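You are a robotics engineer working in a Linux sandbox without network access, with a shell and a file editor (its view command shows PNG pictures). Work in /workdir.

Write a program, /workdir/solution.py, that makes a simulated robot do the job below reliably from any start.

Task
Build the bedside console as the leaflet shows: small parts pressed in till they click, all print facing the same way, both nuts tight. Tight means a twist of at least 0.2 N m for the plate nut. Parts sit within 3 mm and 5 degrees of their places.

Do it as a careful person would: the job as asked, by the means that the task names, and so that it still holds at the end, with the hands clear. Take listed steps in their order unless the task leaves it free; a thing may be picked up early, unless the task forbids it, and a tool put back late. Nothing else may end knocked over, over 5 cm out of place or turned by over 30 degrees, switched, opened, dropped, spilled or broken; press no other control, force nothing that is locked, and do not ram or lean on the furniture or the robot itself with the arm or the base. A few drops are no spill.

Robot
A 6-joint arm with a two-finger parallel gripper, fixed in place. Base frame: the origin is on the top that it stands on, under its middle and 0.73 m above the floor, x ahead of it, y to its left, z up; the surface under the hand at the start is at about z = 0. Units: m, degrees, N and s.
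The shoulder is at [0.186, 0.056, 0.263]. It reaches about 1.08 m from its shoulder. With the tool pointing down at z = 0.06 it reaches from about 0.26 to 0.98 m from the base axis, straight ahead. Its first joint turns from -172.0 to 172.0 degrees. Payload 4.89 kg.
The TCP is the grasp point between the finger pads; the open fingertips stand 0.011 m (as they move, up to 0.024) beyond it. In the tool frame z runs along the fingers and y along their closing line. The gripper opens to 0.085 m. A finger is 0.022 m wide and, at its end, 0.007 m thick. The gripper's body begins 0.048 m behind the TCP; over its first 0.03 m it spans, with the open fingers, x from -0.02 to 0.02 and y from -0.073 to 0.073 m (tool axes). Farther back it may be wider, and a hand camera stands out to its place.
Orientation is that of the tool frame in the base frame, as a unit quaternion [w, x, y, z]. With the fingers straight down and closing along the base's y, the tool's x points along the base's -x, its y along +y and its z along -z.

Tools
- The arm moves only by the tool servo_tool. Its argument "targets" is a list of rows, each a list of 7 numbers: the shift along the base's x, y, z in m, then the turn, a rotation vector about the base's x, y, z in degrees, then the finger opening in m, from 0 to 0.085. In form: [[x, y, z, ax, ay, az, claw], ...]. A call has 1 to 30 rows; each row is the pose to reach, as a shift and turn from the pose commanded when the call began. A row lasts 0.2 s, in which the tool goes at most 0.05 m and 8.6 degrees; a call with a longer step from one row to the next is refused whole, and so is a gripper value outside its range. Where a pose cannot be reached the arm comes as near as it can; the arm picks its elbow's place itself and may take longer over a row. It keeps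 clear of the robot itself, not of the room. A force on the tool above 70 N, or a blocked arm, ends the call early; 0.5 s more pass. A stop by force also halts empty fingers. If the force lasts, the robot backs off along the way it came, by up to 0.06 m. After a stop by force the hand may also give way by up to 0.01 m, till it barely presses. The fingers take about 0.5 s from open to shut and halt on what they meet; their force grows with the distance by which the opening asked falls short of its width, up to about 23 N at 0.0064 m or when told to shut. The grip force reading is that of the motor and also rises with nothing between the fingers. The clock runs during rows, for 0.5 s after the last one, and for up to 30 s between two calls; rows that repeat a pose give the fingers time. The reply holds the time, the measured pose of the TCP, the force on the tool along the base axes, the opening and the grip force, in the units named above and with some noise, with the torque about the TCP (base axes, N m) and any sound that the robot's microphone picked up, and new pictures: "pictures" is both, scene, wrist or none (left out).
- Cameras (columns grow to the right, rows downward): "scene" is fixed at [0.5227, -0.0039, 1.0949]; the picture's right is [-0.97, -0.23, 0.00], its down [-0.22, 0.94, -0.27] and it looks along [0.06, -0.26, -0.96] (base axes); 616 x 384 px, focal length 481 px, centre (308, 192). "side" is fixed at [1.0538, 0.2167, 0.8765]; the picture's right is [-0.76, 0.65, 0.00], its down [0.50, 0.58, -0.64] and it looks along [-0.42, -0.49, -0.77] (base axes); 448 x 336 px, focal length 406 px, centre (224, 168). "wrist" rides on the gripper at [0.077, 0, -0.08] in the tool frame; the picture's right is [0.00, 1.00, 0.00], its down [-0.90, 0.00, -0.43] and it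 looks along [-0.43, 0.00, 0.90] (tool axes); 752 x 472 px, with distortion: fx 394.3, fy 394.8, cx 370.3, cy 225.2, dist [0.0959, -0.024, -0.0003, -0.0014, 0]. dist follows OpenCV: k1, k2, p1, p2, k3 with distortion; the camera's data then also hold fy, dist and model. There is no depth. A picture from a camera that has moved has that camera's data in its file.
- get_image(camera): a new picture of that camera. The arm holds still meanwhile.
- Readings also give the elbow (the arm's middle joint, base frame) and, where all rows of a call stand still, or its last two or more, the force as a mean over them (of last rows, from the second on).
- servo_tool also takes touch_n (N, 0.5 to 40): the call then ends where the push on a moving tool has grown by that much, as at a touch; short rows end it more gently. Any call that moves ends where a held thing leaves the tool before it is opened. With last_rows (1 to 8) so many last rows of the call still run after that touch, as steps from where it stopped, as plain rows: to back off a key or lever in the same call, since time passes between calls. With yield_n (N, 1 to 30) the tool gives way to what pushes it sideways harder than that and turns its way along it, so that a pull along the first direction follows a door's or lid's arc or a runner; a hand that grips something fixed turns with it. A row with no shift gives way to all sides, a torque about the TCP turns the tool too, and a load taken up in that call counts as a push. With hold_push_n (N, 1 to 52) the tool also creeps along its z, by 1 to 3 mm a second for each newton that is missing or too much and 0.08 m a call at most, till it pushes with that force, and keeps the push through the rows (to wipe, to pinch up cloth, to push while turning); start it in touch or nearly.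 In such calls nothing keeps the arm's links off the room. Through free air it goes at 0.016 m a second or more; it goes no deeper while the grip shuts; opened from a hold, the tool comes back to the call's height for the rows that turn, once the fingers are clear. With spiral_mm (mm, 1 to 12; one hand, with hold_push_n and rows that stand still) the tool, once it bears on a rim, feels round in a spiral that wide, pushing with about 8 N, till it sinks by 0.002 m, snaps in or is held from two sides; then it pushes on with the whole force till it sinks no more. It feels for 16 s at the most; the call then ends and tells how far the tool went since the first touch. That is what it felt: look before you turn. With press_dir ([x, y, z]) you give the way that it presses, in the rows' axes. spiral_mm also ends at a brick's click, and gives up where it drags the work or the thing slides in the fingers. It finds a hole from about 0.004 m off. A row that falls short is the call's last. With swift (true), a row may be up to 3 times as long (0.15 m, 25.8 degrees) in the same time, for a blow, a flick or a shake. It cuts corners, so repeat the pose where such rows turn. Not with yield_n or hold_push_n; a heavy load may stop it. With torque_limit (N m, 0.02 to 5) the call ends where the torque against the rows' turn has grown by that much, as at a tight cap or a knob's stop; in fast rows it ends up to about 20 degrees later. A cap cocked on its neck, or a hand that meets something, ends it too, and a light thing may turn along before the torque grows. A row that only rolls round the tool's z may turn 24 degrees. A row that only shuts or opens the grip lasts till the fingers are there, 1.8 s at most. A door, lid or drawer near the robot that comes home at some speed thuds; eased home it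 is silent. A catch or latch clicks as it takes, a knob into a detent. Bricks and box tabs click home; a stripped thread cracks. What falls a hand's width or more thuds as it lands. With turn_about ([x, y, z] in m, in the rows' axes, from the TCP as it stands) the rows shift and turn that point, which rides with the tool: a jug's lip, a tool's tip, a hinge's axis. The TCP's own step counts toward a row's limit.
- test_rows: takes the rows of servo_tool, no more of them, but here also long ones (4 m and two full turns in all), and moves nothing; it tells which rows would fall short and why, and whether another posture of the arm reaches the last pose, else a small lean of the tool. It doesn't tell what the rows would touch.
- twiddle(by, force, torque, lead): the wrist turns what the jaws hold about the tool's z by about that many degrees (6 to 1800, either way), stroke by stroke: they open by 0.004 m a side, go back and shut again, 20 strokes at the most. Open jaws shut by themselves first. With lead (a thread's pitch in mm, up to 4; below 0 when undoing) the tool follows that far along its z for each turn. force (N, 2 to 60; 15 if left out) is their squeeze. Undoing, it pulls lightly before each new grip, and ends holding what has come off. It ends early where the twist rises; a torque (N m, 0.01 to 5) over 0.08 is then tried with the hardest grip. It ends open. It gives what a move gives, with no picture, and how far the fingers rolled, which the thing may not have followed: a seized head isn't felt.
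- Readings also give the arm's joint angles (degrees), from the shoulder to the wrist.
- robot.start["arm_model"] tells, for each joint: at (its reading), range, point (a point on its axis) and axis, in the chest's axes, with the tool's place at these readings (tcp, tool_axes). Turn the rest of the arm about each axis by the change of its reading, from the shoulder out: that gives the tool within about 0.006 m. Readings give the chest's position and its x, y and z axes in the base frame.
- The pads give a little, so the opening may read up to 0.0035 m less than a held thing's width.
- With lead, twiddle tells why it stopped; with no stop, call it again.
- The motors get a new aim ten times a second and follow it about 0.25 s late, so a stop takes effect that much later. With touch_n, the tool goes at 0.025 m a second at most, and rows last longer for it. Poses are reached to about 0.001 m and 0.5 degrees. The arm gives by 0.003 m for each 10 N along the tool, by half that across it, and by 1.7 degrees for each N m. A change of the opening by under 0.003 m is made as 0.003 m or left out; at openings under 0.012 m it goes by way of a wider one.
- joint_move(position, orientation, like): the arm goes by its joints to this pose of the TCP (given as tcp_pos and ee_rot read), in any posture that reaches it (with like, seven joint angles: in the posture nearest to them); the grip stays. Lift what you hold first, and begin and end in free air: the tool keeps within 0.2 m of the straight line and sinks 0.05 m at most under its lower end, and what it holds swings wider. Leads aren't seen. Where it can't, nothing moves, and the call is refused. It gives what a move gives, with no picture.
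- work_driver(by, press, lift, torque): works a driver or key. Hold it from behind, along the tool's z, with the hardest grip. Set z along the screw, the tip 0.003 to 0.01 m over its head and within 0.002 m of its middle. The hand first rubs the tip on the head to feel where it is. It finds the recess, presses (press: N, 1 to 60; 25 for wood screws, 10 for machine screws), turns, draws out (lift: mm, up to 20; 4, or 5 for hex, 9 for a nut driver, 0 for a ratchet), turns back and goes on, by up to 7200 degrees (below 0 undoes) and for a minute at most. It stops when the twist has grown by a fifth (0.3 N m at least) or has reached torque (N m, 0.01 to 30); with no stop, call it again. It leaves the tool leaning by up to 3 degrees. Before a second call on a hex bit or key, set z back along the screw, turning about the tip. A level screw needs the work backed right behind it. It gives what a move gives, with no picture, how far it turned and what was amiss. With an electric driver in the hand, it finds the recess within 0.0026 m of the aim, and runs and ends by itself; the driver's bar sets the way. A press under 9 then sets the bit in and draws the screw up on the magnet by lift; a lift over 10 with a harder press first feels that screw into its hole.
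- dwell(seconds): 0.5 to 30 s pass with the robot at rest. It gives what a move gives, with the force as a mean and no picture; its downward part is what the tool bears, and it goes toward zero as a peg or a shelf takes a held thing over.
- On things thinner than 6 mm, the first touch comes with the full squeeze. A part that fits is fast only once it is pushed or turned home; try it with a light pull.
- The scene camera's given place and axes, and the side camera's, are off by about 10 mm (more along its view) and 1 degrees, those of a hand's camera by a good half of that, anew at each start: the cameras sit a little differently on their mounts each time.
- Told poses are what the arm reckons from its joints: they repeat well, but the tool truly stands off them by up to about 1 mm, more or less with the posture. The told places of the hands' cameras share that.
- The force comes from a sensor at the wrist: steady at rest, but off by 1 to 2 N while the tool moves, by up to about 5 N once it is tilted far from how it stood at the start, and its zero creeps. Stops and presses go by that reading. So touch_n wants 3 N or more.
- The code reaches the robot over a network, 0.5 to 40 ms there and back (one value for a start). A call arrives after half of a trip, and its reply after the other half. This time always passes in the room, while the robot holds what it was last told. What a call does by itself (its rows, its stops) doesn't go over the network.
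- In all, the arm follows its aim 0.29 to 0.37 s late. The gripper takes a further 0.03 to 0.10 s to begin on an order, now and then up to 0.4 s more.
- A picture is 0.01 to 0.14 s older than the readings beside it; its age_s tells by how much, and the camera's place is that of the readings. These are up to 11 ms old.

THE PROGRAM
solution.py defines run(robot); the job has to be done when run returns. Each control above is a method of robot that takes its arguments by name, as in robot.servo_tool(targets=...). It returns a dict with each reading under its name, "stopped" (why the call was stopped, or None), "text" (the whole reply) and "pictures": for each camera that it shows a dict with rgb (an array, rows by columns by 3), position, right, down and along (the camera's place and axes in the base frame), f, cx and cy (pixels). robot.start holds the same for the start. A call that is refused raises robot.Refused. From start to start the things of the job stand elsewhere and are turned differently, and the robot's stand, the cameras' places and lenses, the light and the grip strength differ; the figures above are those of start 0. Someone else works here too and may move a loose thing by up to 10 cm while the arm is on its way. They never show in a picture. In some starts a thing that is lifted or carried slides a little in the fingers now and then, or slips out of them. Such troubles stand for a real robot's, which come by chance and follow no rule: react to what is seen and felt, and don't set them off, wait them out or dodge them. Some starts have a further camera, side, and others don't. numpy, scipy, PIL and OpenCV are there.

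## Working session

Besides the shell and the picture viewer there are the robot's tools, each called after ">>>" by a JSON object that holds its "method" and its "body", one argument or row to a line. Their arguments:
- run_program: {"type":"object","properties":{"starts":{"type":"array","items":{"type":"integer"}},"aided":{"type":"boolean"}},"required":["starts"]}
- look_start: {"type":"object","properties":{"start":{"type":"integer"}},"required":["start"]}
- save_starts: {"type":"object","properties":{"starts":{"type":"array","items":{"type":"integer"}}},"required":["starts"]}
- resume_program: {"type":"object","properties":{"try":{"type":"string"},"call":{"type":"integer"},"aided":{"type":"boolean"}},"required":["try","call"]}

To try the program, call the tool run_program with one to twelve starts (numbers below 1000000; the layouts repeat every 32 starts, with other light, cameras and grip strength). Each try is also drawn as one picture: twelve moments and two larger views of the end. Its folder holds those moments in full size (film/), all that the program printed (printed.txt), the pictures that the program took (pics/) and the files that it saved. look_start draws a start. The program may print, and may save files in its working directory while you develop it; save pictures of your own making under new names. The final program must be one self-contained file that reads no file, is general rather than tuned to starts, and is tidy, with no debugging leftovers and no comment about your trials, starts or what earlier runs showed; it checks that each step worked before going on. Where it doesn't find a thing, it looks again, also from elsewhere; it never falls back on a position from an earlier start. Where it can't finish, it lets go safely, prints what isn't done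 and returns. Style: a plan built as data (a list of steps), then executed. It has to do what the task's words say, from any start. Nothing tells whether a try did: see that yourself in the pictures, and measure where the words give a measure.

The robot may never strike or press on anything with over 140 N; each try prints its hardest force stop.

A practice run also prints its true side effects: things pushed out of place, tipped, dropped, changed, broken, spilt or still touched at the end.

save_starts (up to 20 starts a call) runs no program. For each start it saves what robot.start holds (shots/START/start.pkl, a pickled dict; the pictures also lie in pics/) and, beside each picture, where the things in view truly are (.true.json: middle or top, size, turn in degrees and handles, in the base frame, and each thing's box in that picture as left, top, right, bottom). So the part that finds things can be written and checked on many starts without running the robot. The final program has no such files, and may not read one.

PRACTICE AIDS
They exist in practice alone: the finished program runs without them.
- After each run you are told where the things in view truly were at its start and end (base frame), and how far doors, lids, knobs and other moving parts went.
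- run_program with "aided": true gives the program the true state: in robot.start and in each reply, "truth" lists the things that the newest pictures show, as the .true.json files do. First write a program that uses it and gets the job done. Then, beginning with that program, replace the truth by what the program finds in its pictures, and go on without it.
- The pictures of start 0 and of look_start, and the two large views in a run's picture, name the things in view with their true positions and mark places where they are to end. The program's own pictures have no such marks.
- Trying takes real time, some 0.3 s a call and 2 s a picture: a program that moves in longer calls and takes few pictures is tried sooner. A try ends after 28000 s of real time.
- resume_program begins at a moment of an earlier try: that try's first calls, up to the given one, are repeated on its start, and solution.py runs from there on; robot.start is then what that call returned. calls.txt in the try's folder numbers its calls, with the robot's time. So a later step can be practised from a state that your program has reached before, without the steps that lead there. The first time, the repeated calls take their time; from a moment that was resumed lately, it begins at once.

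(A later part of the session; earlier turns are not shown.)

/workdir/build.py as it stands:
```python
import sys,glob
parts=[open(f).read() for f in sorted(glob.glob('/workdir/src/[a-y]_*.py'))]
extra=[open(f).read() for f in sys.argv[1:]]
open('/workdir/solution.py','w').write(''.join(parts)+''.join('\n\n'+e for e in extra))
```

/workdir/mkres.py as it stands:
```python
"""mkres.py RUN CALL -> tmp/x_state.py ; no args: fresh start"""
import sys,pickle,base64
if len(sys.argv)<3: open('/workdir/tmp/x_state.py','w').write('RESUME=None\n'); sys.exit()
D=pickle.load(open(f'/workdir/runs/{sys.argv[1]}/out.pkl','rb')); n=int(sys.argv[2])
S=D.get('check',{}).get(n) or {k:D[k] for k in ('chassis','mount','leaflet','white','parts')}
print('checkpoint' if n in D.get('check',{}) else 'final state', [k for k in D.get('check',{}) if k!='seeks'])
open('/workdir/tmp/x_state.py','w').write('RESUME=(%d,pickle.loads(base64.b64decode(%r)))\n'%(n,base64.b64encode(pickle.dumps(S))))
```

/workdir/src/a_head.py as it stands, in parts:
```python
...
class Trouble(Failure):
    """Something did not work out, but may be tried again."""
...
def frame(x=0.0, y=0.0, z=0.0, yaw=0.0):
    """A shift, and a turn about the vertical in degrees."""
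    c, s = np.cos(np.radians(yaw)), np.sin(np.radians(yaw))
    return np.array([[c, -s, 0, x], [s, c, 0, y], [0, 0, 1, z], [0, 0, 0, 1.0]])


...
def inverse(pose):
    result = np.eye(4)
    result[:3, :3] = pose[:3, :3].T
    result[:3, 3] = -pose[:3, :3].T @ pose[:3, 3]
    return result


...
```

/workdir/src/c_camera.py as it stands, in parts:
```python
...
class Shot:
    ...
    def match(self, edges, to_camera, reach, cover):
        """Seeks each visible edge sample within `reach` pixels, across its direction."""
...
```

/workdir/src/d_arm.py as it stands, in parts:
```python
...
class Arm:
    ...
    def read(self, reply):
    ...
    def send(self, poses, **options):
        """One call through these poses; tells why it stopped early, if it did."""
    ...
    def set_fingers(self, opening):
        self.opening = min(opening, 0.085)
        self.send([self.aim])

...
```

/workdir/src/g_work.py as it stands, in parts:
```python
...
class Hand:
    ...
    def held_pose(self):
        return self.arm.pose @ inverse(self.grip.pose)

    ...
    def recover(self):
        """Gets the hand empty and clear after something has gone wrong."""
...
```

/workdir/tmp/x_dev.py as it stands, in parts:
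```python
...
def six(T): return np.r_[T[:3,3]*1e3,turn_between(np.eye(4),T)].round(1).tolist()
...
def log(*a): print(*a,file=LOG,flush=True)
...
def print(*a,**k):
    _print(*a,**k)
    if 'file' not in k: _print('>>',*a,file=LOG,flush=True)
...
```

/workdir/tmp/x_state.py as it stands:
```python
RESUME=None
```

>>> {"method": "run_program", "body": {
  "starts": [19,21,26,10,17,8],
  "aided": true
}}

```text
start 19: the program ran to its end; ended at 1124 s after 570 calls; force stops 0; side effects: none; picture: runs/026_start19/film.png
truly, at the start (base frame, m): teak surround middle [0.855, -0.24, 0.013], turned -94.0 degrees; face plate middle [0.354, -0.165, 0.012], turned -88.0 degrees; block battery middle [1.01, -0.434, 0.009], turned 49.0 degrees; relay middle [0.524, -0.368, 0.012], turned -174.0 degrees; relay middle [0.219, -0.371, 0.012], turned -25.0 degrees; fuse middle [0.899, -0.056, 0.012], turned 124.0 degrees; clock module middle [0.725, -0.347, 0.018], turned -139.0 degrees; charging module middle [0.462, -0.347, 0.018], turned -170.0 degrees; dimmer module middle [0.485, -0.092, 0.022], turned 110.0 degrees; white switch middle [0.671, -0.1, 0.019], turned 75.0 degrees; blue switch middle [0.533, -0.022, 0.019], turned 165.0 degrees; red switch middle [0.605, -0.089, 0.019], turned -126.0 degrees; green switch middle [0.641, -0.026, 0.019], turned -102.0 degrees; dimmer cap middle [0.804, -0.023, 0.009], turned -15.0 degrees; plate nut middle [0.24, -0.219, 0.01], turned 19.0 degrees; plate nut middle [0.29, -0.369, 0.01], turned 104.0 degrees
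truly, at the end (base frame, m): teak surround middle [0.6, -0.229, 0.029], turned 180.0 degrees; face plate middle [0.599, -0.228, 0.054], turned 180.0 degrees; block battery middle [0.588, -0.263, 0.025], turned -179.0 degrees; relay middle [0.515, -0.263, 0.028], turned -179.0 degrees; relay middle [0.544, -0.263, 0.028], turned 0.0 degrees; fuse middle [0.5, -0.195, 0.027], turned -180.0 degrees; clock module middle [0.683, -0.263, 0.034], turned -180.0 degrees; charging module middle [0.632, -0.263, 0.034], turned -179.0 degrees; dimmer module middle [0.546, -0.195, 0.038], turned 91.0 degrees; white switch middle [0.701, -0.195, 0.035], turned -180.0 degrees; blue switch middle [0.665, -0.195, 0.035], turned -179.0 degrees; red switch middle [0.629, -0.195, 0.035], turned -179.0 degrees; green switch middle [0.593, -0.195, 0.035], turned -180.0 degrees; dimmer cap middle [0.546, -0.195, 0.059], turned -23.0 degrees; plate nut middle [0.727, -0.228, 0.055], turned 43.0 degrees; plate nut middle [0.473, -0.228, 0.055], turned 10.0 degrees
relay: it did not click
plate nut: stopped in row 15: the held thing left the tool; the commanded pose is now the measured one
DONE
calls 570 1123.6 1010

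start 21: the program ran to its end; ended at 1149 s after 608 calls; force stops 0; side effects: none; picture: runs/026_start21/film.png
truly, at the start (base frame, m): teak surround middle [0.857, -0.349, 0.013], turned -95.0 degrees; face plate middle [0.296, -0.36, 0.012], turned -94.0 degrees; block battery middle [0.961, -0.537, 0.009], turned 10.0 degrees; relay middle [0.541, -0.472, 0.012], turned 15.0 degrees; relay middle [0.662, -0.441, 0.012], turned -3.0 degrees; fuse middle [0.993, -0.331, 0.012], turned 166.0 degrees; clock module middle [0.623, -0.181, 0.018], turned 100.0 degrees; charging module middle [0.409, -0.374, 0.018], turned -15.0 degrees; dimmer module middle [0.627, -0.095, 0.022], turned 82.0 degrees; white switch middle [0.726, -0.222, 0.019], turned -105.0 degrees; blue switch middle [1.023, -0.253, 0.019], turned 64.0 degrees; red switch middle [0.834, -0.12, 0.019], turned 152.0 degrees; green switch middle [0.568, -0.169, 0.019], turned 83.0 degrees; dimmer cap middle [0.521, -0.117, 0.009], turned -117.0 degrees; plate nut middle [0.441, -0.199, 0.01], turned 97.0 degrees; plate nut middle [0.152, -0.455, 0.01], turned 128.0 degrees
truly, at the end (base frame, m): teak surround middle [0.6, -0.329, 0.029], turned 0.0 degrees; face plate middle [0.599, -0.329, 0.054], turned 180.0 degrees; block battery middle [0.588, -0.364, 0.025], turned -179.0 degrees; relay middle [0.515, -0.364, 0.028], turned 0.0 degrees; relay middle [0.544, -0.364, 0.028], turned 1.0 degrees; fuse middle [0.5, -0.296, 0.027], turned -180.0 degrees; clock module middle [0.683, -0.364, 0.034], turned 180.0 degrees; charging module middle [0.632, -0.364, 0.034], turned -180.0 degrees; dimmer module middle [0.546, -0.296, 0.038], turned 0.0 degrees; white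 switch middle [0.701, -0.296, 0.035], turned -179.0 degrees; blue switch middle [0.665, -0.296, 0.035], turned -179.0 degrees; red switch middle [0.629, -0.296, 0.035], turned -179.0 degrees; green switch middle [0.593, -0.296, 0.035], turned -179.0 degrees; dimmer cap middle [0.546, -0.296, 0.059], turned -114.0 degrees; plate nut middle [0.473, -0.329, 0.055], turned 91.0 degrees; plate nut middle [0.727, -0.329, 0.055], turned -52.0 degrees
relay: the fingers did not close on it as they should
DONE
calls 608 1148.8 1057

start 26: the program ran to its end; ended at 1083 s after 542 calls; force stops 0; side effects: none; picture: runs/026_start26/film.png
truly, at the start (base frame, m): teak surround middle [0.652, 0.549, 0.013], turned -26.0 degrees; face plate middle [0.288, -0.044, 0.012], turned -50.0 degrees; block battery middle [0.817, 0.244, 0.009], turned -47.0 degrees; relay middle [0.525, 0.048, 0.012], turned 126.0 degrees; relay middle [0.563, 0.016, 0.012], turned -173.0 degrees; fuse middle [0.523, 0.35, 0.012], turned 59.0 degrees; clock module middle [0.64, 0.117, 0.018], turned -128.0 degrees; charging module middle [0.759, 0.331, 0.018], turned -5.0 degrees; dimmer module middle [0.294, 0.119, 0.022], turned -119.0 degrees; white switch middle [0.622, 0.353, 0.019], turned 54.0 degrees; blue switch middle [0.436, 0.329, 0.019], turned -80.0 degrees; red switch middle [0.505, 0.397, 0.019], turned -16.0 degrees; green switch middle [0.375, 0.355, 0.019], turned -77.0 degrees; dimmer cap middle [0.395, 0.275, 0.009], turned -151.0 degrees; plate nut middle [0.139, 0.269, 0.01], turned 44.0 degrees; plate nut middle [0.244, -0.253, 0.01], turned 25.0 degrees
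truly, at the end (base frame, m): teak surround middle [0.48, 0.155, 0.029], turned -135.0 degrees; face plate middle [0.479, 0.156, 0.054], turned -135.0 degrees; block battery middle [0.495, 0.122, 0.025], turned -136.0 degrees; relay middle [0.443, 0.07, 0.028], turned 45.0 degrees; relay middle [0.464, 0.091, 0.028], turned -135.0 degrees; fuse middle [0.385, 0.108, 0.027], turned 45.0 degrees; clock module middle [0.563, 0.188, 0.034], turned -136.0 degrees; charging module middle [0.527, 0.153, 0.034], turned -135.0 degrees; dimmer module middle [0.418, 0.141, 0.038], turned -135.0 degrees; white switch middle [0.528, 0.249, 0.035], turned -135.0 degrees; blue switch middle [0.502, 0.224, 0.035], turned -135.0 degrees; red switch middle [0.477, 0.199, 0.035], turned -135.0 degrees; green switch middle [0.451, 0.174, 0.035], turned -135.0 degrees; dimmer cap middle [0.418, 0.141, 0.059], turned -151.0 degrees; plate nut middle [0.57, 0.244, 0.055], turned -174.0 degrees; plate nut middle [0.389, 0.066, 0.055], turned -76.0 degrees
face plate: stopped in row 4: the held thing left the tool; the commanded pose is now the measured one
DONE
calls 542 1083.3 984

start 10: the program ran to its end; ended at 1078 s after 576 calls; force stops 0; side effects: none; picture: runs/026_start10/film.png
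truly, at the start (base frame, m): teak surround middle [0.884, -0.265, 0.013], turned -73.0 degrees; face plate middle [0.347, -0.238, 0.012], turned -94.0 degrees; block battery middle [0.984, -0.476, 0.009], turned -97.0 degrees; relay middle [0.632, -0.463, 0.012], turned 146.0 degrees; relay middle [0.456, -0.488, 0.012], turned 113.0 degrees; fuse middle [1.015, -0.256, 0.012], turned -78.0 degrees; clock module middle [0.752, -0.477, 0.018], turned -84.0 degrees; charging module middle [0.87, -0.542, 0.018], turned -46.0 degrees; dimmer module middle [0.64, -0.164, 0.022], turned 107.0 degrees; white switch middle [0.529, -0.491, 0.019], turned -59.0 degrees; blue switch middle [0.915, -0.476, 0.019], turned 81.0 degrees; red switch middle [0.538, -0.14, 0.019], turned -37.0 degrees; green switch middle [0.664, -0.103, 0.019], turned -83.0 degrees; dimmer cap middle [0.299, -0.472, 0.009], turned -78.0 degrees; plate nut middle [0.276, -0.593, 0.01], turned -34.0 degrees; plate nut middle [0.185, -0.319, 0.01], turned -105.0 degrees
truly, at the end (base frame, m): teak surround middle [0.599, -0.331, 0.029], turned 180.0 degrees; face plate middle [0.6, -0.33, 0.054], turned 180.0 degrees; block battery middle [0.587, -0.365, 0.025], turned -180.0 degrees; relay middle [0.514, -0.365, 0.028], turned -179.0 degrees; relay middle [0.543, -0.365, 0.028], turned -179.0 degrees; fuse middle [0.499, -0.297, 0.027], turned -180.0 degrees; clock module middle [0.682, -0.365, 0.034], turned 180.0 degrees; charging module middle [0.631, -0.365, 0.034], turned -179.0 degrees; dimmer module middle [0.545, -0.297, 0.038], turned 90.0 degrees; white switch middle [0.7, -0.298, 0.035], turned -179.0 degrees; blue switch middle [0.664, -0.297, 0.035], turned -180.0 degrees;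 red switch middle [0.628, -0.297, 0.035], turned -179.0 degrees; green switch middle [0.592, -0.297, 0.035], turned -180.0 degrees; dimmer cap middle [0.545, -0.297, 0.059], turned -34.0 degrees; plate nut middle [0.472, -0.33, 0.055], turned -146.0 degrees; plate nut middle [0.726, -0.331, 0.055], turned 108.0 degrees
charging module: things are not where they were
DONE
calls 576 1078.5 936

start 17: the program ran to its end; ended at 1034 s after 520 calls; force stops 0; side effects: none; picture: runs/026_start17/film.png
truly, at the start (base frame, m): teak surround middle [0.873, -0.289, 0.013], turned -86.0 degrees; face plate middle [0.295, -0.354, 0.012], turned -88.0 degrees; block battery middle [1.022, -0.373, 0.009], turned 148.0 degrees; relay middle [0.421, -0.435, 0.012], turned 79.0 degrees; relay middle [0.506, -0.465, 0.012], turned -98.0 degrees; fuse middle [0.979, -0.238, 0.012], turned -58.0 degrees; clock module middle [0.656, -0.483, 0.018], turned -29.0 degrees; charging module middle [0.586, -0.475, 0.018], turned 43.0 degrees; dimmer module middle [0.683, -0.093, 0.022], turned 57.0 degrees; white switch middle [0.59, -0.18, 0.019], turned -9.0 degrees; blue switch middle [0.505, -0.157, 0.019], turned -93.0 degrees; red switch middle [0.493, -0.219, 0.019], turned 49.0 degrees; green switch middle [0.74, -0.211, 0.019], turned 100.0 degrees; dimmer cap middle [0.681, -0.172, 0.009], turned 113.0 degrees; plate nut middle [0.379, -0.094, 0.01], turned -82.0 degrees; plate nut middle [0.144, -0.459, 0.01], turned -75.0 degrees
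truly, at the end (base frame, m): teak surround middle [0.598, -0.33, 0.029], turned 0.0 degrees; face plate middle [0.599, -0.329, 0.054], turned 180.0 degrees; block battery middle [0.587, -0.364, 0.025], turned -180.0 degrees; relay middle [0.514, -0.364, 0.028], turned -180.0 degrees; relay middle [0.543, -0.364, 0.028], turned 0.0 degrees; fuse middle [0.499, -0.296, 0.027], turned 0.0 degrees; clock module middle [0.682, -0.365, 0.034], turned 179.0 degrees; charging module middle [0.631, -0.365, 0.034], turned 180.0 degrees; dimmer module middle [0.545, -0.296, 0.038], turned 0.0 degrees; white switch middle [0.7, -0.297, 0.035], turned -179.0 degrees; blue switch middle [0.664, -0.297, 0.035], turned 180.0 degrees; red switch middle [0.628, -0.297, 0.035], turned -180.0 degrees; green switch middle [0.592, -0.297, 0.035], turned 180.0 degrees; dimmer cap middle [0.545, -0.296, 0.059], turned 111.0 degrees; plate nut middle [0.472, -0.329, 0.055], turned 157.0 degrees; plate nut middle [0.726, -0.33, 0.055], turned -43.0 degrees
DONE
calls 520 1034.0 889

start 8: the program ran to its end; ended at 1021 s after 535 calls; force stops 0; side effects: none; picture: runs/026_start8/film.png
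truly, at the start (base frame, m): teak surround middle [0.284, 0.236, 0.013], turned 44.0 degrees; face plate middle [0.634, -0.161, 0.012], turned 45.0 degrees; block battery middle [0.267, 0.467, 0.009], turned 27.0 degrees; relay middle [0.408, -0.122, 0.012], turned -43.0 degrees; relay middle [0.803, -0.225, 0.012], turned 167.0 degrees; fuse middle [0.232, -0.027, 0.012], turned 3.0 degrees; clock module middle [0.542, 0.129, 0.018], turned 164.0 degrees; charging module middle [0.628, 0.005, 0.018], turned 57.0 degrees; dimmer module middle [0.44, -0.192, 0.022], turned -124.0 degrees; white switch middle [0.44, -0.267, 0.019], turned 48.0 degrees; blue switch middle [0.341, -0.049, 0.019], turned 41.0 degrees; red switch middle [0.433, -0.335, 0.019], turned -105.0 degrees; green switch middle [0.234, 0.381, 0.019], turned -5.0 degrees; dimmer cap middle [0.265, -0.184, 0.009], turned -93.0 degrees; plate nut middle [0.346, -0.284, 0.01], turned 81.0 degrees; plate nut middle [0.828, -0.092, 0.01], turned -132.0 degrees
truly, at the end (base frame, m): teak surround middle [0.446, 0.021, 0.029], turned -45.0 degrees; face plate middle [0.445, 0.022, 0.054], turned -45.0 degrees; block battery middle [0.479, 0.037, 0.025], turned -44.0 degrees; relay middle [0.53, -0.015, 0.028], turned -45.0 degrees; relay middle [0.51, 0.006, 0.028], turned 135.0 degrees; fuse middle [0.493, -0.073, 0.027], turned -45.0 degrees; clock module middle [0.412, 0.104, 0.034], turned -46.0 degrees; charging module middle [0.448, 0.068, 0.034], turned -45.0 degrees; dimmer module middle [0.46, -0.041, 0.038], turned -135.0 degrees; white switch middle [0.351, 0.069, 0.035], turned -45.0 degrees; blue switch middle [0.376, 0.044, 0.035], turned -45.0 degrees; red switch middle [0.402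, 0.018, 0.035], turned -45.0 degrees; green switch middle [0.427, -0.007, 0.035], turned -45.0 degrees; dimmer cap middle [0.46, -0.041, 0.059], turned -47.0 degrees; plate nut middle [0.535, -0.069, 0.055], turned -120.0 degrees; plate nut middle [0.356, 0.111, 0.055], turned -65.0 degrees
relay: stopped in row 6: the held thing left the tool; the commanded pose is now the measured one
DONE
calls 535 1020.9 919
```

```bash
cd /workdir; python3 tmp/brief.py 026 | cut -c1-900
```

```text
--- 026_start10  | explored 108.8 28 lost [] /fuse 86 rev #91 0.57 [] ([-1.6, -0.9, -1.4], 0.8, 'tilt', 0, 0) g18 /block120 g36 /relay149 /relay164 /clock184 /charg204 rev #208 0.76 [('blue sw', 0.04)] ([0.1, -0.4, -0.9], 0.5, 'tilt', 0, 0) | failed grasp #208 slant 18 w 0.032 askew 0.0 shut [] r 0.97
    >> charging module: things are not where they were | seek #229 blue switch True [(0.84, 100, 1), (0.84, 100, 1), (0.57, 49, 179)] ([-1.0, -0.5, -0.9], 0.7, 'tilt', 0, 0) at [-243.3, 168.8, 0.0] g18 /white259 con 0.53 124 /blue 275 g9 /red s304 /green321 /dimme341 /teak 361 L0.77 /face 384 L0.74 /dimme411 /plate426 lv0.6 T0.42 L0.6 /plate504 lv0.8 T0.3 L0.64
    >> DONE
    >> calls 576 1078.5 936
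--- 026_start17  | explored 96.1 26 lost [] /fuse 78 g9 /block107 g36 /relay135 /relay156 /clock173 /charg190 /white211 /blue 229 /red s245 /green262 /dimme278 /teak 298 L0.82 /face 323 L0.74 /dimme352 /plate367 g9 lv-0.3 T0.36 L0.67 /plate457 lv-0.3 T0.37 L0.71
    >> DONE
    >> calls 520 1034.0 889
--- 026_start19  | explored 100.0 25 lost [] /fuse 78 /block94 g36 /relay126 /relay143 | #157 [28, 3] t 284.9 z 0.0598 F [-1.7, -0.9, 0.7] Tz 0.01 w 0.0281 went: [-0.0026, -0.0011, -0.0042] | stopped in row 1: sank | #158 [36, 3] t 291.6 z 0.0593 F [0.0, -0.8, 1.4] Tz 0.02 w 0.0281 went: [-0.0012, -0.0001, -0.0002] | stopped in row 1: sank
    >> relay: it did not click | seek #193 relay True [(0.64, 42, 0), (0.64, 41, 0), (0.4, 17, 88)] ([-0.0, 2.4, -1.0], 0.8, 'tilt', 0, 0) at [56.2, 118.4, 0.0] rev #197 0.56 [('chargin', 0.82)] ([-0.1, 2.3, -1.0], 0.4, 'tilt', 0, 0) /clock214 /charg231 /white247 /blue 262 /red s278 /green296 /dimme311 /teak 333 L0.74 /face 357 L0.83 /dimme380 /plate395 g9
    >> plate nut: stopped in row 15: the held thing left the tool | seek #432 plate nut True [(0.59, 29, 0), (0.55, 25, 0), (0.52, 22, 87)] ([0.3, 1.7, -1.0], 0.4, 'tilt', 0, 0) at [269.7, 60.5, 0.0] lv0.5 T0.26 L0.71 /plate497 lv0.8 T0.38 L0.71
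    >> DONE
    >> calls 570 1123.6 1010
--- 026_start21  | explored 116.0 28 lost [] /fuse 86 g18 rev #107 0.54 [('white s', 0.61)] ([0.1, 0.5, 0.0], -2.3, 'tilt', 0, 0) /block123 g45 | seek #158 block battery True [(0.68, 51, 0), (0.68, 50, 0), (0.66, 48, 180)] ([0.0, 0.7, 0.5], 0.3, 'tilt', 0, 0) at [1.2, 127.3, 0.0] /relay175 /relay197 rev #202 0.5 [] ([-0.9, 0.4, 0.5], 0.8, 'tilt', 0, 0) | failed grasp #206 slant 0 w 0.028 askew 0.0 shut [0.0] r 0.67
    >> relay: the fingers did not close on it as they should | seek #229 relay True [(0.62, 39, 1), (0.61, 38, 2), (0.38, 14, 76)] ([0.0, 1.1, 0.5], 0.2, 'tilt', 0, 0) at [-13.9, 157.8, 0.0] rev #233 0.53 [] ([-0.4, 0.8, 0.5], 0.6, 'tilt', 0, 0) /clock245 /charg260 /white277 con 0.52 117 /blue 293 g18 /red s324 /green340 /dimme360 con 0.49 248 /teak 377 L0.73 /face 405 L0.66 /dimme431 /plate447 rev #453 0.56 [] ([-0.7, 0.3, 0.5], -0.5, 'tilt', 0, 0) g9 lv-0.8 T0.37 L0.61 /plate535 lv-0.8 T0.34 L0.59
    >> DONE
    >> calls 608 1148.8 1057
--- 026_start26  | explored 118.1 24 lost [] /fuse 76 /block97 /relay112 /relay128 /clock143 /charg161 /white177 /blue 194 /red s209 /green227 /dimme247 g9 /teak 279 L0.83 /face 302 g15 | slid True
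    >> face plate: stopped in row 4: the held thing left the tool | seek #339 face plate True [(0.84, 68, 0), (0.84, 68, 0), (0.84, 68, 0)] ([-0.9, -0.9, -0.6], 0.2, 'tilt', 0, 0) at [284.6, 72.3, 0.0] L0.82 /dimme363 /plate384 g9 lv0.3 T0.31 L0.57 /plate471 lv0.3 T0.31 L0.56
    >> DONE
    >> calls 542 1083.3 984
--- 026_start8  | explored 104.4 22 lost [] /fuse 69 g27 /block99 /relay119
    >> relay: stopped in row 6: the held thing left the tool | seek #152 relay True [(0.67, 42, 0), (0.66, 42, 1), (0.51, 27, 89)] ([0.8, -1.1, 0.2], -0.5, 'tilt', 0, 0) at [402.4, 83.8, 0.0] /relay167 /clock182 /charg203 /white218 /blue 237 /red s258 /green273 /dimme293 /teak 311 L0.87 /face 333 L0.8 /dimme361 g9 /plate390 lv-0.5 T0.33 L0.67 /plate464 lv-0.4 T0.37 L0.58
    >> DONE
    >> calls 535 1020.9 919
```

```bash
cd /workdir && cat > tmp/x_e.py <<'E'
def setup(spy,arm,bench,w):
    rng=np.random.default_rng(int(abs(bench.chassis[0,3])*1e6)); done=set(); armed=[0]
    line_up,follow,carry_out=w.line_up,arm.follow,w.carry_out
    def lu(final,h):
        armed[0]=id(w.held) not in done; done.add(id(w.held))
        try: return line_up(final,h)
        finally: armed[0]=0
    def fo(poses):
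        if not armed[0]: return follow(poses)
        armed[0]=0; k=max(3,int(len(poses)*rng.uniform(0.45,1.0))); P=poses[:k]
        while len(P)>22:
            if arm.send(P[:15]): raise Trouble('real stop')
            P=P[15:]
        rows=arm.rows(P)
        for r in rows[-2:]: r[6]=min(0.085,arm.width+0.012)
        r=arm.read(spy.servo_tool(targets=rows)); arm.aim=arm.pose if r['stopped'] else P[-1]; arm.set_fingers(0)
        raise Trouble('DROP at %s w %.3f'%(six(inverse(bench.chassis)@w.held_pose())[:3],arm.width))
    def co(step,part):
        try: carry_out(step,part)
        except Failure as e:
            print('FAILED',e); w.recover()
            if part.pose is None: part.pose=frame(5,5,0)
    w.line_up,arm.follow,w.carry_out=lu,fo,co
E
python3 mkres.py && python3 build.py tmp/x_dev.py tmp/x_state.py tmp/x_e.py
```

```text
(no output)
```

>>> {"method": "run_program", "body": {
  "starts": [2,12,22,27],
  "aided": true
}}

```text
start 2: the program ran to its end; ended at 5202 s after 2870 calls; force stops 0; side effects: none; picture: runs/027_start2/film.png
truly, at the start (base frame, m): teak surround middle [0.95, -0.068, 0.013], turned -1.0 degrees; face plate middle [0.327, -0.233, 0.012], turned -86.0 degrees; block battery middle [0.94, -0.335, 0.009], turned -98.0 degrees; relay middle [0.622, -0.365, 0.012], turned 173.0 degrees; relay middle [0.551, -0.378, 0.012], turned -125.0 degrees; fuse middle [0.788, -0.293, 0.012], turned -140.0 degrees; clock module middle [0.453, -0.39, 0.018], turned -5.0 degrees; charging module middle [0.936, -0.224, 0.018], turned 114.0 degrees; dimmer module middle [0.378, -0.038, 0.022], turned 52.0 degrees; white switch middle [0.551, -0.058, 0.019], turned 87.0 degrees; blue switch middle [0.676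, -0.379, 0.019], turned -141.0 degrees; red switch middle [0.729, -0.006, 0.019], turned 125.0 degrees; green switch middle [0.668, -0.118, 0.019], turned -114.0 degrees; dimmer cap middle [0.184, -0.258, 0.009], turned -51.0 degrees; plate nut middle [0.182, -0.185, 0.01], turned -36.0 degrees; plate nut middle [0.198, -0.434, 0.01], turned -139.0 degrees
truly, at the end (base frame, m): teak surround middle [0.599, -0.229, 0.029], turned -1.0 degrees; face plate middle [0.6, -0.228, 0.054], turned 179.0 degrees; block battery middle [0.749, -0.35, 0.023], turned 59.0 degrees; relay middle [0.514, -0.263, 0.028], turned -180.0 degrees; relay middle [0.543, -0.263, 0.028], turned 180.0 degrees; fuse middle [0.5, -0.195, 0.027], turned 180.0 degrees; clock module middle [0.682, -0.265, 0.034], turned 179.0 degrees; charging module middle [0.631, -0.264, 0.034], turned 180.0 degrees; dimmer module middle [0.546, -0.195, 0.038], turned 90.0 degrees; white switch middle [0.701, -0.197, 0.035], turned 180.0 degrees; blue switch middle [0.633, -0.352, 0.011], turned 123.0 degrees; red switch middle [0.629, -0.196, 0.035], turned -180.0 degrees; green switch middle [0.593, -0.196, 0.035], turned -180.0 degrees; dimmer cap middle [0.546, -0.195, 0.059], turned -63.0 degrees; plate nut middle [0.473, -0.228, 0.055], turned -86.0 degrees; plate nut middle [0.592, -0.357, 0.01], turned -112.0 degrees
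fuse: DROP at [-90.4, 33.3, 50.7] w 0.000
block battery: DROP at [-130.3, 37.5, 81.0] w 0.000
FAILED the block battery could not be mounted
relay: the fingers did not close on it as they should
relay: DROP at [59.6, 42.0, 51.4] w 0.000
relay: DROP at [40.9, 73.1, 66.0] w 0.000
clock module: DROP at [51.3, 124.3, 49.7] w 0.000
charging module: DROP at [-132.1, 32.5, 79.0] w 0.000
white switch: DROP at [-66.5, -72.8, 65.1] w 0.000
blue switch: DROP at [-69.1, -8.2, 80.6] w 0.000
FAILED the blue switch could not be mounted
red switch: DROP at [-95.6, -141.5, 64.6] w 0.000
green switch: things are not where they were
green switch: DROP at [7.2, -32.8, 79.7] w 0.000
dimmer module: DROP at [65.3, -69.4, 43.7] w 0.000
teak surround: DROP at [-17.5, -2.7, 91.8] w 0.000
face plate: DROP at [105.5, 18.2, 97.4] w 0.000
dimmer cap: DROP at [161.5, 44.4, 71.6] w 0.000
plate nut: DROP at [-54.7, 72.8, 88.5] w 0.000
plate nut: the fingers met something on their way down
plate nut: the fingers met something on their way down
plate nut: the fingers met something on their way down
plate nut: the fingers met something on their way down
plate nut: the fingers met something on their way down
plate nut: the fingers met something on their way down
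plate nut: the fingers met something on their way down
plate nut: the fingers met something on their way down
plate nut: the fingers met something on their way down
plate nut: the fingers met something on their way down
plate nut: the fingers met something on their way down
FAILED the plate nut could not be mounted
plate nut: DROP at [182.5, 37.9, 88.6] w 0.000
DONE
calls 2870 5201.9 3840

start 12: the program ran to its end; ended at 2355 s after 1248 calls; force stops 0; side effects: none; picture: runs/027_start12/film.png
truly, at the start (base frame, m): teak surround middle [0.762, -0.335, 0.013], turned -90.0 degrees; face plate middle [0.21, -0.307, 0.012], turned -94.0 degrees; block battery middle [0.618, -0.141, 0.009], turned 119.0 degrees; relay middle [0.413, -0.491, 0.012], turned -7.0 degrees; relay middle [0.349, -0.446, 0.012], turned -31.0 degrees; fuse middle [0.682, -0.134, 0.012], turned -20.0 degrees; clock module middle [0.642, -0.455, 0.018], turned -23.0 degrees; charging module middle [0.214, -0.503, 0.018], turned -90.0 degrees; dimmer module middle [0.359, -0.078, 0.022], turned 70.0 degrees; white switch middle [0.541, -0.466, 0.019], turned 94.0 degrees; blue switch middle [0.883, -0.216, 0.019], turned -64.0 degrees; red switch middle [0.592, -0.072, 0.019], turned -139.0 degrees; green switch middle [0.473, -0.202, 0.019], turned -177.0 degrees; dimmer cap middle [0.47, -0.122, 0.009], turned 57.0 degrees; plate nut middle [0.09, -0.465, 0.01], turned 113.0 degrees; plate nut middle [0.355, -0.498, 0.01], turned -142.0 degrees
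truly, at the end (base frame, m): teak surround middle [0.5, -0.331, 0.029], turned 180.0 degrees; face plate middle [0.499, -0.331, 0.054], turned 180.0 degrees; block battery middle [0.487, -0.366, 0.025], turned -180.0 degrees; relay middle [0.443, -0.365, 0.028], turned 0.0 degrees; relay middle [0.414, -0.365, 0.028], turned 0.0 degrees; fuse middle [0.4, -0.297, 0.027], turned 0.0 degrees; clock module middle [0.582, -0.366, 0.034], turned 180.0 degrees; charging module middle [0.531, -0.366, 0.034], turned -180.0 degrees; dimmer module middle [0.446, -0.297, 0.038], turned 1.0 degrees; white switch middle [0.601, -0.298, 0.035], turned -180.0 degrees; blue switch middle [0.565, -0.298, 0.035], turned 180.0 degrees; red switch middle [0.529, -0.298, 0.035], turned -180.0 degrees; green switch middle [0.493, -0.297, 0.035], turned 180.0 degrees; dimmer cap middle [0.446, -0.297, 0.059], turned 32.0 degrees; plate nut middle [0.373, -0.33, 0.055], turned 117.0 degrees; plate nut middle [0.627, -0.332, 0.055], turned 75.0 degrees
fuse: DROP at [-33.4, -79.0, 51.2] w 0.000
block battery: DROP at [12.1, 34.9, 50.7] w 0.000
relay: the fingers did not close on it as they should
relay: DROP at [65.4, 62.9, 51.1] w 0.000
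relay: DROP at [94.6, 49.8, 66.6] w 0.000
clock module: DROP at [-92.4, 48.4, 49.7] w 0.000
clock module: stopped in row 21: the held thing left the tool; the commanded pose is now the measured one
charging module: DROP at [4.0, 64.1, 64.4] w 0.000
white switch: DROP at [-93.2, 0.7, 79.5] w 0.000
blue switch: DROP at [-223.0, -54.3, 79.9] w 0.000
red switch: DROP at [-57.0, -94.8, 79.8] w 0.000
green switch: DROP at [18.9, -98.2, 64.9] w 0.000
dimmer module: DROP at [90.2, -173.7, 39.4] w 0.000
dimmer module: it did not click
teak surround: DROP at [-0.2, 0.2, 91.0] w 0.000
face plate: DROP at [84.7, 31.0, 98.1] w 0.000
dimmer cap: DROP at [45.0, -62.4, 76.6] w 0.000
plate nut: DROP at [-126.2, -0.4, 88.9] w 0.000
plate nut: DROP at [220.4, 73.8, 88.3] w 0.000
DONE
calls 1248 2355.2 2363

start 22: the program ran to its end; ended at 2728 s after 1466 calls; force stops 0; side effects: none; picture: runs/027_start22/film.png
truly, at the start (base frame, m): teak surround middle [0.811, -0.301, 0.013], turned -88.0 degrees; face plate middle [0.267, -0.264, 0.012], turned -90.0 degrees; block battery middle [0.878, -0.077, 0.009], turned 131.0 degrees; relay middle [0.446, -0.398, 0.012], turned -9.0 degrees; relay middle [0.391, -0.138, 0.012], turned -102.0 degrees; fuse middle [0.699, 0.011, 0.012], turned -70.0 degrees; clock module middle [0.657, -0.434, 0.018], turned 95.0 degrees; charging module middle [0.555, -0.397, 0.018], turned -43.0 degrees; dimmer module middle [0.459, -0.166, 0.022], turned -46.0 degrees; white switch middle [0.688, -0.134, 0.019], turned 22.0 degrees; blue switch middle [0.921, -0.257, 0.019], turned 108.0 degrees; red switch middle [0.441, -0.079, 0.019], turned 38.0 degrees; green switch middle [0.589, -0.086, 0.019], turned 17.0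 degrees; dimmer cap middle [0.548, -0.145, 0.009], turned 5.0 degrees; plate nut middle [0.245, -0.462, 0.01], turned -46.0 degrees; plate nut middle [0.131, -0.369, 0.01], turned -125.0 degrees
truly, at the end (base frame, m): teak surround middle [0.549, -0.279, 0.029], turned 180.0 degrees; face plate middle [0.548, -0.279, 0.054], turned 180.0 degrees; block battery middle [0.536, -0.314, 0.025], turned -180.0 degrees; relay middle [0.463, -0.314, 0.028], turned 1.0 degrees; relay middle [0.492, -0.314, 0.028], turned 0.0 degrees; fuse middle [0.449, -0.246, 0.027], turned 180.0 degrees; clock module middle [0.631, -0.315, 0.034], turned 180.0 degrees; charging module middle [0.58, -0.315, 0.034], turned -180.0 degrees; dimmer module middle [0.495, -0.246, 0.038], turned -90.0 degrees; white switch middle [0.65, -0.247, 0.035], turned -180.0 degrees; blue switch middle [0.614, -0.247, 0.035], turned 180.0 degrees; red switch middle [0.578, -0.247, 0.035], turned 180.0 degrees; green switch middle [0.542, -0.246, 0.035], turned -180.0 degrees; dimmer cap middle [0.495, -0.246, 0.059], turned 5.0 degrees; plate nut middle [0.676, -0.28, 0.055], turned 180.0 degrees; plate nut middle [0.422, -0.279, 0.055], turned -14.0 degrees
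fuse: DROP at [9.5, -86.8, 43.2] w 0.000
block battery: DROP at [-216.9, -86.0, 81.8] w 0.000
relay: DROP at [66.7, 5.8, 66.4] w 0.000
relay: stopped in row 7: the held thing left the tool; the commanded pose is now the measured one
relay: DROP at [96.1, 90.0, 66.5] w 0.000
clock module: DROP at [-99.7, 105.6, 50.6] w 0.000
charging module: DROP at [-18.2, 83.9, 65.1] w 0.000
white switch: DROP at [-109.4, -52.8, 64.9] w 0.000
blue switch: DROP at [-64.8, -32.9, 80.3] w 0.000
red switch: DROP at [11.3, -97.1, 65.0] w 0.000
green switch: DROP at [6.6, -32.3, 80.1] w 0.000
green switch: things are not where they were
green switch: things are not where they were
dimmer module: DROP at [75.9, -85.2, 50.4] w 0.000
teak surround: DROP at [-48.4, 6.5, 92.7] w 0.000
face plate: DROP at [138.3, 14.6, 98.3] w 0.000
dimmer cap: DROP at [38.8, -57.2, 75.6] w 0.000
plate nut: DROP at [28.0, 118.2, 89.2] w 0.000
plate nut: DROP at [126.5, -0.8, 88.5] w 0.000
DONE
calls 1466 2728.0 2555

start 27: the program ran to its end; ended at 4470 s after 2519 calls; force stops 0; side effects: none; picture: runs/027_start27/film.png
truly, at the start (base frame, m): teak surround middle [0.763, 0.324, 0.013], turned -44.0 degrees; face plate middle [0.363, -0.035, 0.012], turned -44.0 degrees; block battery middle [0.78, 0.495, 0.009], turned -15.0 degrees; relay middle [0.497, -0.173, 0.012], turned 0.0 degrees; relay middle [0.543, -0.052, 0.012], turned 135.0 degrees; fuse middle [0.841, 0.42, 0.012], turned 133.0 degrees; clock module middle [0.771, 0.15, 0.018], turned -136.0 degrees; charging module middle [0.629, 0.047, 0.018], turned -15.0 degrees; dimmer module middle [0.452, 0.389, 0.022], turned 170.0 degrees; white switch middle [0.481, 0.318, 0.019], turned -31.0 degrees; blue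 switch middle [0.528, 0.357, 0.019], turned 109.0 degrees; red switch middle [0.405, 0.238, 0.019], turned 111.0 degrees; green switch middle [0.488, 0.468, 0.019], turned 132.0 degrees; dimmer cap middle [0.387, 0.172, 0.009], turned -80.0 degrees; plate nut middle [0.392, -0.248, 0.01], turned 117.0 degrees; plate nut middle [0.311, -0.234, 0.01], turned 57.0 degrees
truly, at the end (base frame, m): 
fuse: DROP at [-17.1, -0.7, 81.7] w 0.000
block battery: DROP at [-372.8, -61.1, 81.9] w 0.000
block battery: things are not where they were
FAILED the block battery could not be mounted
relay: DROP at [180.7, 149.6, 52.6] w 0.000
relay: DROP at [102.4, 69.0, 66.6] w 0.000
clock module: DROP at [-82.4, 34.7, 49.8] w 0.000
charging module: DROP at [-23.3, 53.6, 65.9] w 0.000
white switch: DROP at [-100.7, -33.0, 65.6] w 0.000
FAILED the white switch could not be mounted
blue switch: DROP at [-102.0, -100.4, 50.6] w 0.000
red switch: DROP at [7.5, -108.9, 65.6] w 0.000
green switch: DROP at [-84.8, -116.0, 81.1] w 0.000
dimmer module: DROP at [31.3, -51.4, 80.9] w 0.000
teak surround: DROP at [-113.5, 19.7, 91.8] w 0.000
face plate: DROP at [0.1, -0.7, 83.8] w 0.000
dimmer cap: DROP at [77.2, -83.5, 69.5] w 0.000
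plate nut: DROP at [-2.8, 109.3, 89.1] w 0.000
FAILED the plate nut could not be mounted
plate nut: DROP at [127.4, -0.1, 88.7] w 0.000
DONE
calls 2519 4470.0 3404
```

```bash
cd /workdir; cat > tmp/brief2.py <<'E'
import sys,re,glob
for d in sys.argv[1:]:
  for f in sorted(glob.glob(f'/workdir/runs/{d}*/log.txt')):
    print('\n---',f.split('/')[-2],end=' '); n=0; lastmsg=None
    for l in open(f):
        l=l.rstrip().replace('; the commanded pose is now the measured one','')
        if l.startswith('=='): print('\n'+l[3:8]+l.split()[-2],end=''); n=0
        elif l.startswith('>> FAILED'): print(' FAILED',end='')
        elif n>9: continue
        elif l.startswith('  seek'):
            m=re.match(r"  seek #(\d+) (.*) (True|False) \[(.*?)\] (.*) at (.*)",l); b=re.findall(r'\((.*?)\)',m[4]); n+=1
            e=re.match(r"\(\[(.*?)\]",m[5]); e=round(sum(float(x)**2 for x in e[1].split(','))**.5) if e else '?'
            print(' S#%s(%s%s e%s)'%(m[1],'' if m[3]=='True' else 'NO ',b[0].replace(' ','') if b else '',e),end='')
        elif l.startswith('  grasp'): print(' g'+(l.split()[4] if 'True' in l else 'X'),end='')
        elif l.startswith('  tightened'): print(' T'+l.split()[1],end='')
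        elif l.startswith('  lies False'): print(' !L',end='')
        elif l.startswith('  is fast'): print(' fast',end='')
        elif l.startswith('>>'): n+=1; print(' <'+re.sub(r'\.\d\b','',l.split(': ',1)[-1]).replace('stopped in row','row').replace('the fingers','f.').replace(' w 0.000','')[:42]+'>',end='')
print()
E
python3 tmp/brief2.py 027
```

```text
--- 027_start12 
fuse 75 g0 <DROP at [-33, -79, 51]> S#110(0.64,25,1 e1) g0
block125 g0 <DROP at [12, 34, 50]> S#159(0.75,62,0 e1) g0
relay175 <f. did not close on it as they should> S#208(0.64,40,1 e2) g0 g0 <DROP at [65, 62, 51]> S#256(0.64,40,1 e1) g0
relay271 g0 <DROP at [94, 49, 66]> S#305(0.61,37,1 e2) g9 g0
clock336 g0 <DROP at [-92, 48, 49]> S#372(0.73,88,90 e2) g27 S#407(0.78,105,90 e1) g45 <row 21: the held thing left the tool> S#442(0.85,114,0 e2) g0
charg458 g0 <DROP at [4, 64, 64]> S#492(0.86,78,0 e2) g0
white507 g0 <DROP at [-93, 0, 79]> S#541(0.8,81,0 e2) g0
blue 562 g0 <DROP at [-223, -54, 79]> S#596(0.82,91,0 e1) g0
red s616 g0 <DROP at [-57, -94, 79]> S#650(0.75,77,0 e2) g0
green670 g0 <DROP at [18, -98, 64]> S#705(0.77,88,0 e2) g0
dimme725 g0 <DROP at [90, -173, 39]> S#759(0.66,60,0 e2) g0 <it did not click> S#809(0.71,67,0 e2) g0
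teak 825 g0 <DROP at [-0, 0, 91]> S#850(0.88,127,16 e2) g16 S#875(0.84,116,0 e2) g0
face 898 g0 <DROP at [84, 31, 98]> S#925(0.81,80,17 e2) g17 S#951(0.79,65,0 e2) g0
dimme974 g0 <DROP at [45, -62, 76]> S#1009(0.8,47,0 e2) g0
plate1027 g0 <DROP at [-126, -0, 88]> S#1065(0.71,39,0 e1) g0 T0.31
plate1129 g18 g0 <DROP at [220, 73, 88]> S#1178(0.72,40,0 e2) g0 T0.33 <>> DONE> <>> calls 1248 2355 2363>
--- 027_start2 
fuse 84 g0 <DROP at [-90, 33, 50]> S#118(0.56,23,89 e1) g27 S#153(0.61,27,3 e2) g0
block170 g9 g0 <DROP at [-130, 37, 81]> S#219(0.74,61,180 e2) g27 S#254(0.66,48,90 e2) g0 S#290(0.64,49,90 e1) g0 S#327(0.68,53,90 e1) g0 S#362(0.64,48,90 e1) g0 S#397(0.66,51,90 e1) g0 S#432(0.64,48,90 e1) g0 S#467(0.63,47,90 e1) g0 S#502(0.66,52,90 e1) FAILED
relay551 <f. did not close on it as they should> S#583(0.67,41,1 e2) g0 <DROP at [59, 42, 51]> S#619(NO 0.4,16,115 e104) S#639(NO 0.43,19,110 e104) S#779(NO 0.41,12,93 e153) S#799(NO 0.4,17,133 e197) S#819(NO 0.42,18,123 e180) S#839(0.62,42,179 e1) g36 S#874(0.6,40,90 e1)
relay926 g0 <DROP at [40, 73, 66]> S#961(0.69,47,1 e1) g0
clock977 g0 <DROP at [51, 124, 49]> S#1016(0.91,123,0 e1) g0
charg1032 g0 <DROP at [-132, 32, 79]> S#1066(0.81,74,0 e1) g0
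white1084 g0 <DROP at [-66, -72, 65]> S#1119(NO 0.41,19,95 e224) S#1139(0.58,51,91 e1) g36 S#1177(0.76,79,0 e2) g0
blue 1198 g0 <DROP at [-69, -8, 80]> S#1235(NO 0.37,18,92 e190) S#1255(NO 0.34,15,68 e190) S#1372(NO 0.35,15,80 e259) S#1392(NO 0.4,19,85 e282) S#1412(NO 0.39,19,94 e242) S#1432(0.58,52,90 e1) g0 S#1466(0.56,49,90 e1) g0 S#1500(0.56,49,90 e1) g0 S#1534(0.56,49,90 e1) FAILED
red s1791 g0 <DROP at [-95, -141, 64]> S#1825(0.58,49,89 e1) g36 S#1862(0.81,87,0 e2) g0
green1881 <things are not where they were> g0 <DROP at [7, -32, 79]> S#1919(NO 0.3,7,96 e230) S#1939(NO 0.29,6,92 e230) S#2063(NO 0.35,13,161 e243) S#2083(0.56,49,89 e1) g36 S#2121(0.75,77,0 e2) g0
dimme2138 g0 <DROP at [65, -69, 43]> S#2174(0.69,60,0 e1) g0
teak 2190 g0 <DROP at [-17, -2, 91]> S#2215(0.85,124,25 e1) g25 S#2239(0.79,123,0 e1) g0
face 2265 g0 <DROP at [105, 18, 97]> S#2291(0.83,72,12 e2) g12 S#2315(0.87,75,0 e1) g0
dimme2342 g9 g0 <DROP at [161, 44, 71]> S#2393(0.8,46,0 e1) g0
plate2410 g0 <DROP at [-54, 72, 88]> S#2445(0.71,39,1 e1) <f. met something on their way down> S#2475(0.68,36,1 e1) <f. met something on their way down> S#2504(0.7,38,1 e1) <f. met something on their way down> S#2533(0.68,36,1 e1) <f. met something on their way down> S#2562(0.71,39,0 e1) FAILED
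plate2752 g18 g0 <DROP at [182, 37, 88]> S#2801(0.75,42,1 e1) g0 T0.39 <>> DONE> <>> calls 2870 5201 3840>
--- 027_start22 
fuse 84 g0 <DROP at [9, -86, 43]> S#119(0.59,27,1 e2) g0
block134 g0 <DROP at [-216, -86, 81]> S#168(0.66,47,90 e2) g45 S#204(0.82,58,0 e2) g0
relay225 g0 <DROP at [66, 5, 66]> S#259(0.53,31,90 e1) g36 S#293(0.63,34,1 e2) g0 <row 7: the held thing left the tool> S#327(0.61,41,91 e2) g27 S#363(0.65,44,0 e2) g0
relay379 g0 <DROP at [96, 90, 66]> S#413(0.66,44,1 e1) g0
clock430 g0 <DROP at [-99, 105, 50]> S#464(0.92,128,0 e2) g0
charg484 g0 <DROP at [-18, 83, 65]> S#518(0.7,46,90 e2) g27 S#556(0.81,72,0 e2) g0
white573 g0 <DROP at [-109, -52, 64]> S#609(NO 0.41,20,91 e178) S#629(0.56,50,90 e1) g36 S#663(0.71,75,0 e2) g0
blue 686 g0 <DROP at [-64, -32, 80]> S#721(0.76,82,64 e1) g39 S#755(0.82,95,0 e1) g0
red s776 g0 <DROP at [11, -97, 65]> S#810(0.53,46,91 e1) g38 S#844(0.74,76,0 e2) g0
green861 g0 <DROP at [6, -32, 80]> S#896(0.51,43,89 e4) <things are not where they were> S#921(0.49,40,91 e2) <things are not where they were> g36 S#961(0.78,82,0 e1) g0
dimme980 g0 <DROP at [75, -85, 50]> S#1014(0.72,72,0 e2) g0
teak 1029 g0 <DROP at [-48, 6, 92]> S#1054(0.88,129,13 e2) g13 S#1079(0.87,114,0 e2) g0
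face 1107 g0 <DROP at [138, 14, 98]> S#1131(0.86,78,15 e2) g15 S#1156(0.79,66,0 e1) g0
dimme1183 g0 <DROP at [38, -57, 75]> S#1219(0.73,40,0 e2) g0
plate1235 g0 <DROP at [28, 118, 89]> S#1269(0.74,41,0 e2) g0 T0.24
plate1341 g9 g0 <DROP at [126, -0, 88]> S#1389(0.75,42,0 e1) g0 T0.24 <>> DONE> <>> calls 1466 2728 2555>
--- 027_start27 
fuse 82 g0 <DROP at [-17, -0, 81]> S#117(0.61,25,88 e2) g27 S#159(0.62,28,2 e2) g0
block180 g0 <DROP at [-372, -61, 81]> S#214(0.68,52,90 e2) g27 S#248(0.74,59,90 e2) g0 S#284(0.76,60,90 e2) g0 S#320(0.76,61,90 e2) g0 S#354(0.74,59,90 e2) g0 S#390(0.76,61,90 e2) g0 S#425(0.76,61,90 e2) g0 S#461(0.75,60,90 e2) g0 S#496(0.72,56,90 e2) FAILED
relay572 g0 <DROP at [180, 149, 52]> S#606(0.64,43,91 e?) g9 S#640(0.64,45,91 e?) g36 S#674(0.65,41,1 e?) g0
relay694 g0 <DROP at [102, 69, 66]> S#730(NO 0.42,18,67 e?) S#750(NO 0.44,17,77 e?) S#878(NO 0.41,17,82 e?) S#897(0.67,47,91 e?) g45 S#932(0.65,41,1 e?) g0
clock948 g0 <DROP at [-82, 34, 49]> S#982(0.96,140,0 e?) g0
charg1000 g0 <DROP at [-23, 53, 65]> S#1034(0.65,47,90 e?) g27 S#1071(0.87,76,0 e?) g0
white1092 g0 <DROP at [-100, -33, 65]> S#1127(0.64,52,89 e?) g27 S#1162(0.59,53,9 e?) g0 S#1198(0.6,57,9 e?) g9 S#1232(0.61,58,9 e?) g0 S#1266(0.62,59,9 e?) g9 S#1300(0.6,57,9 e?) g9 S#1335(0.61,58,9 e?) g0 S#1369(0.61,58,9 e?) g9 S#1403(0.6,56,9 e?) FAILED
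blue 1484 g0 <DROP at [-102, -100, 50]> S#1518(0.71,75,91 e?) g27 S#1553(0.85,93,0 e?) g0
red s1571 g0 <DROP at [7, -108, 65]> S#1606(0.59,53,90 e?) g36 S#1640(0.83,99,0 e?) g0
green1660 g0 <DROP at [-84, -116, 81]> S#1695(0.61,57,90 e?) g45 S#1729(0.81,87,0 e?) g0
dimme1745 g0 <DROP at [31, -51, 80]> S#1779(0.79,78,0 e?) g0
teak 1794 g0 <DROP at [-113, 19, 91]> S#1818(0.9,122,13 e?) g13 S#1843(0.88,116,0 e?) g0
face 1871 g0 <DROP at [0, -0, 83]> S#1896(0.85,76,6 e?) g6 S#1921(0.84,71,0 e?) g0
dimme1945 g0 <DROP at [77, -83, 69]> S#1983(0.81,44,0 e?) g0
plate1998 g0 <DROP at [-2, 109, 89]> S#2033(0.55,20,153 e?) g27 S#2068(0.67,34,90 e?) g18 S#2102(0.69,35,90 e?) g0 S#2137(0.66,33,90 e?) g0 S#2171(0.65,32,90 e?) g0 S#2205(0.6,28,90 e?) g0 S#2239(0.69,36,90 e?) g0 S#2273(0.68,35,90 e?) g0 S#2311(0.69,36,90 e?) FAILED
plate2393 g0 <DROP at [127, -0, 88]> S#2427(0.78,39,0 e?) g9 g0 T0.23 <>> DONE> <>> calls 2519 4470 3404>
```

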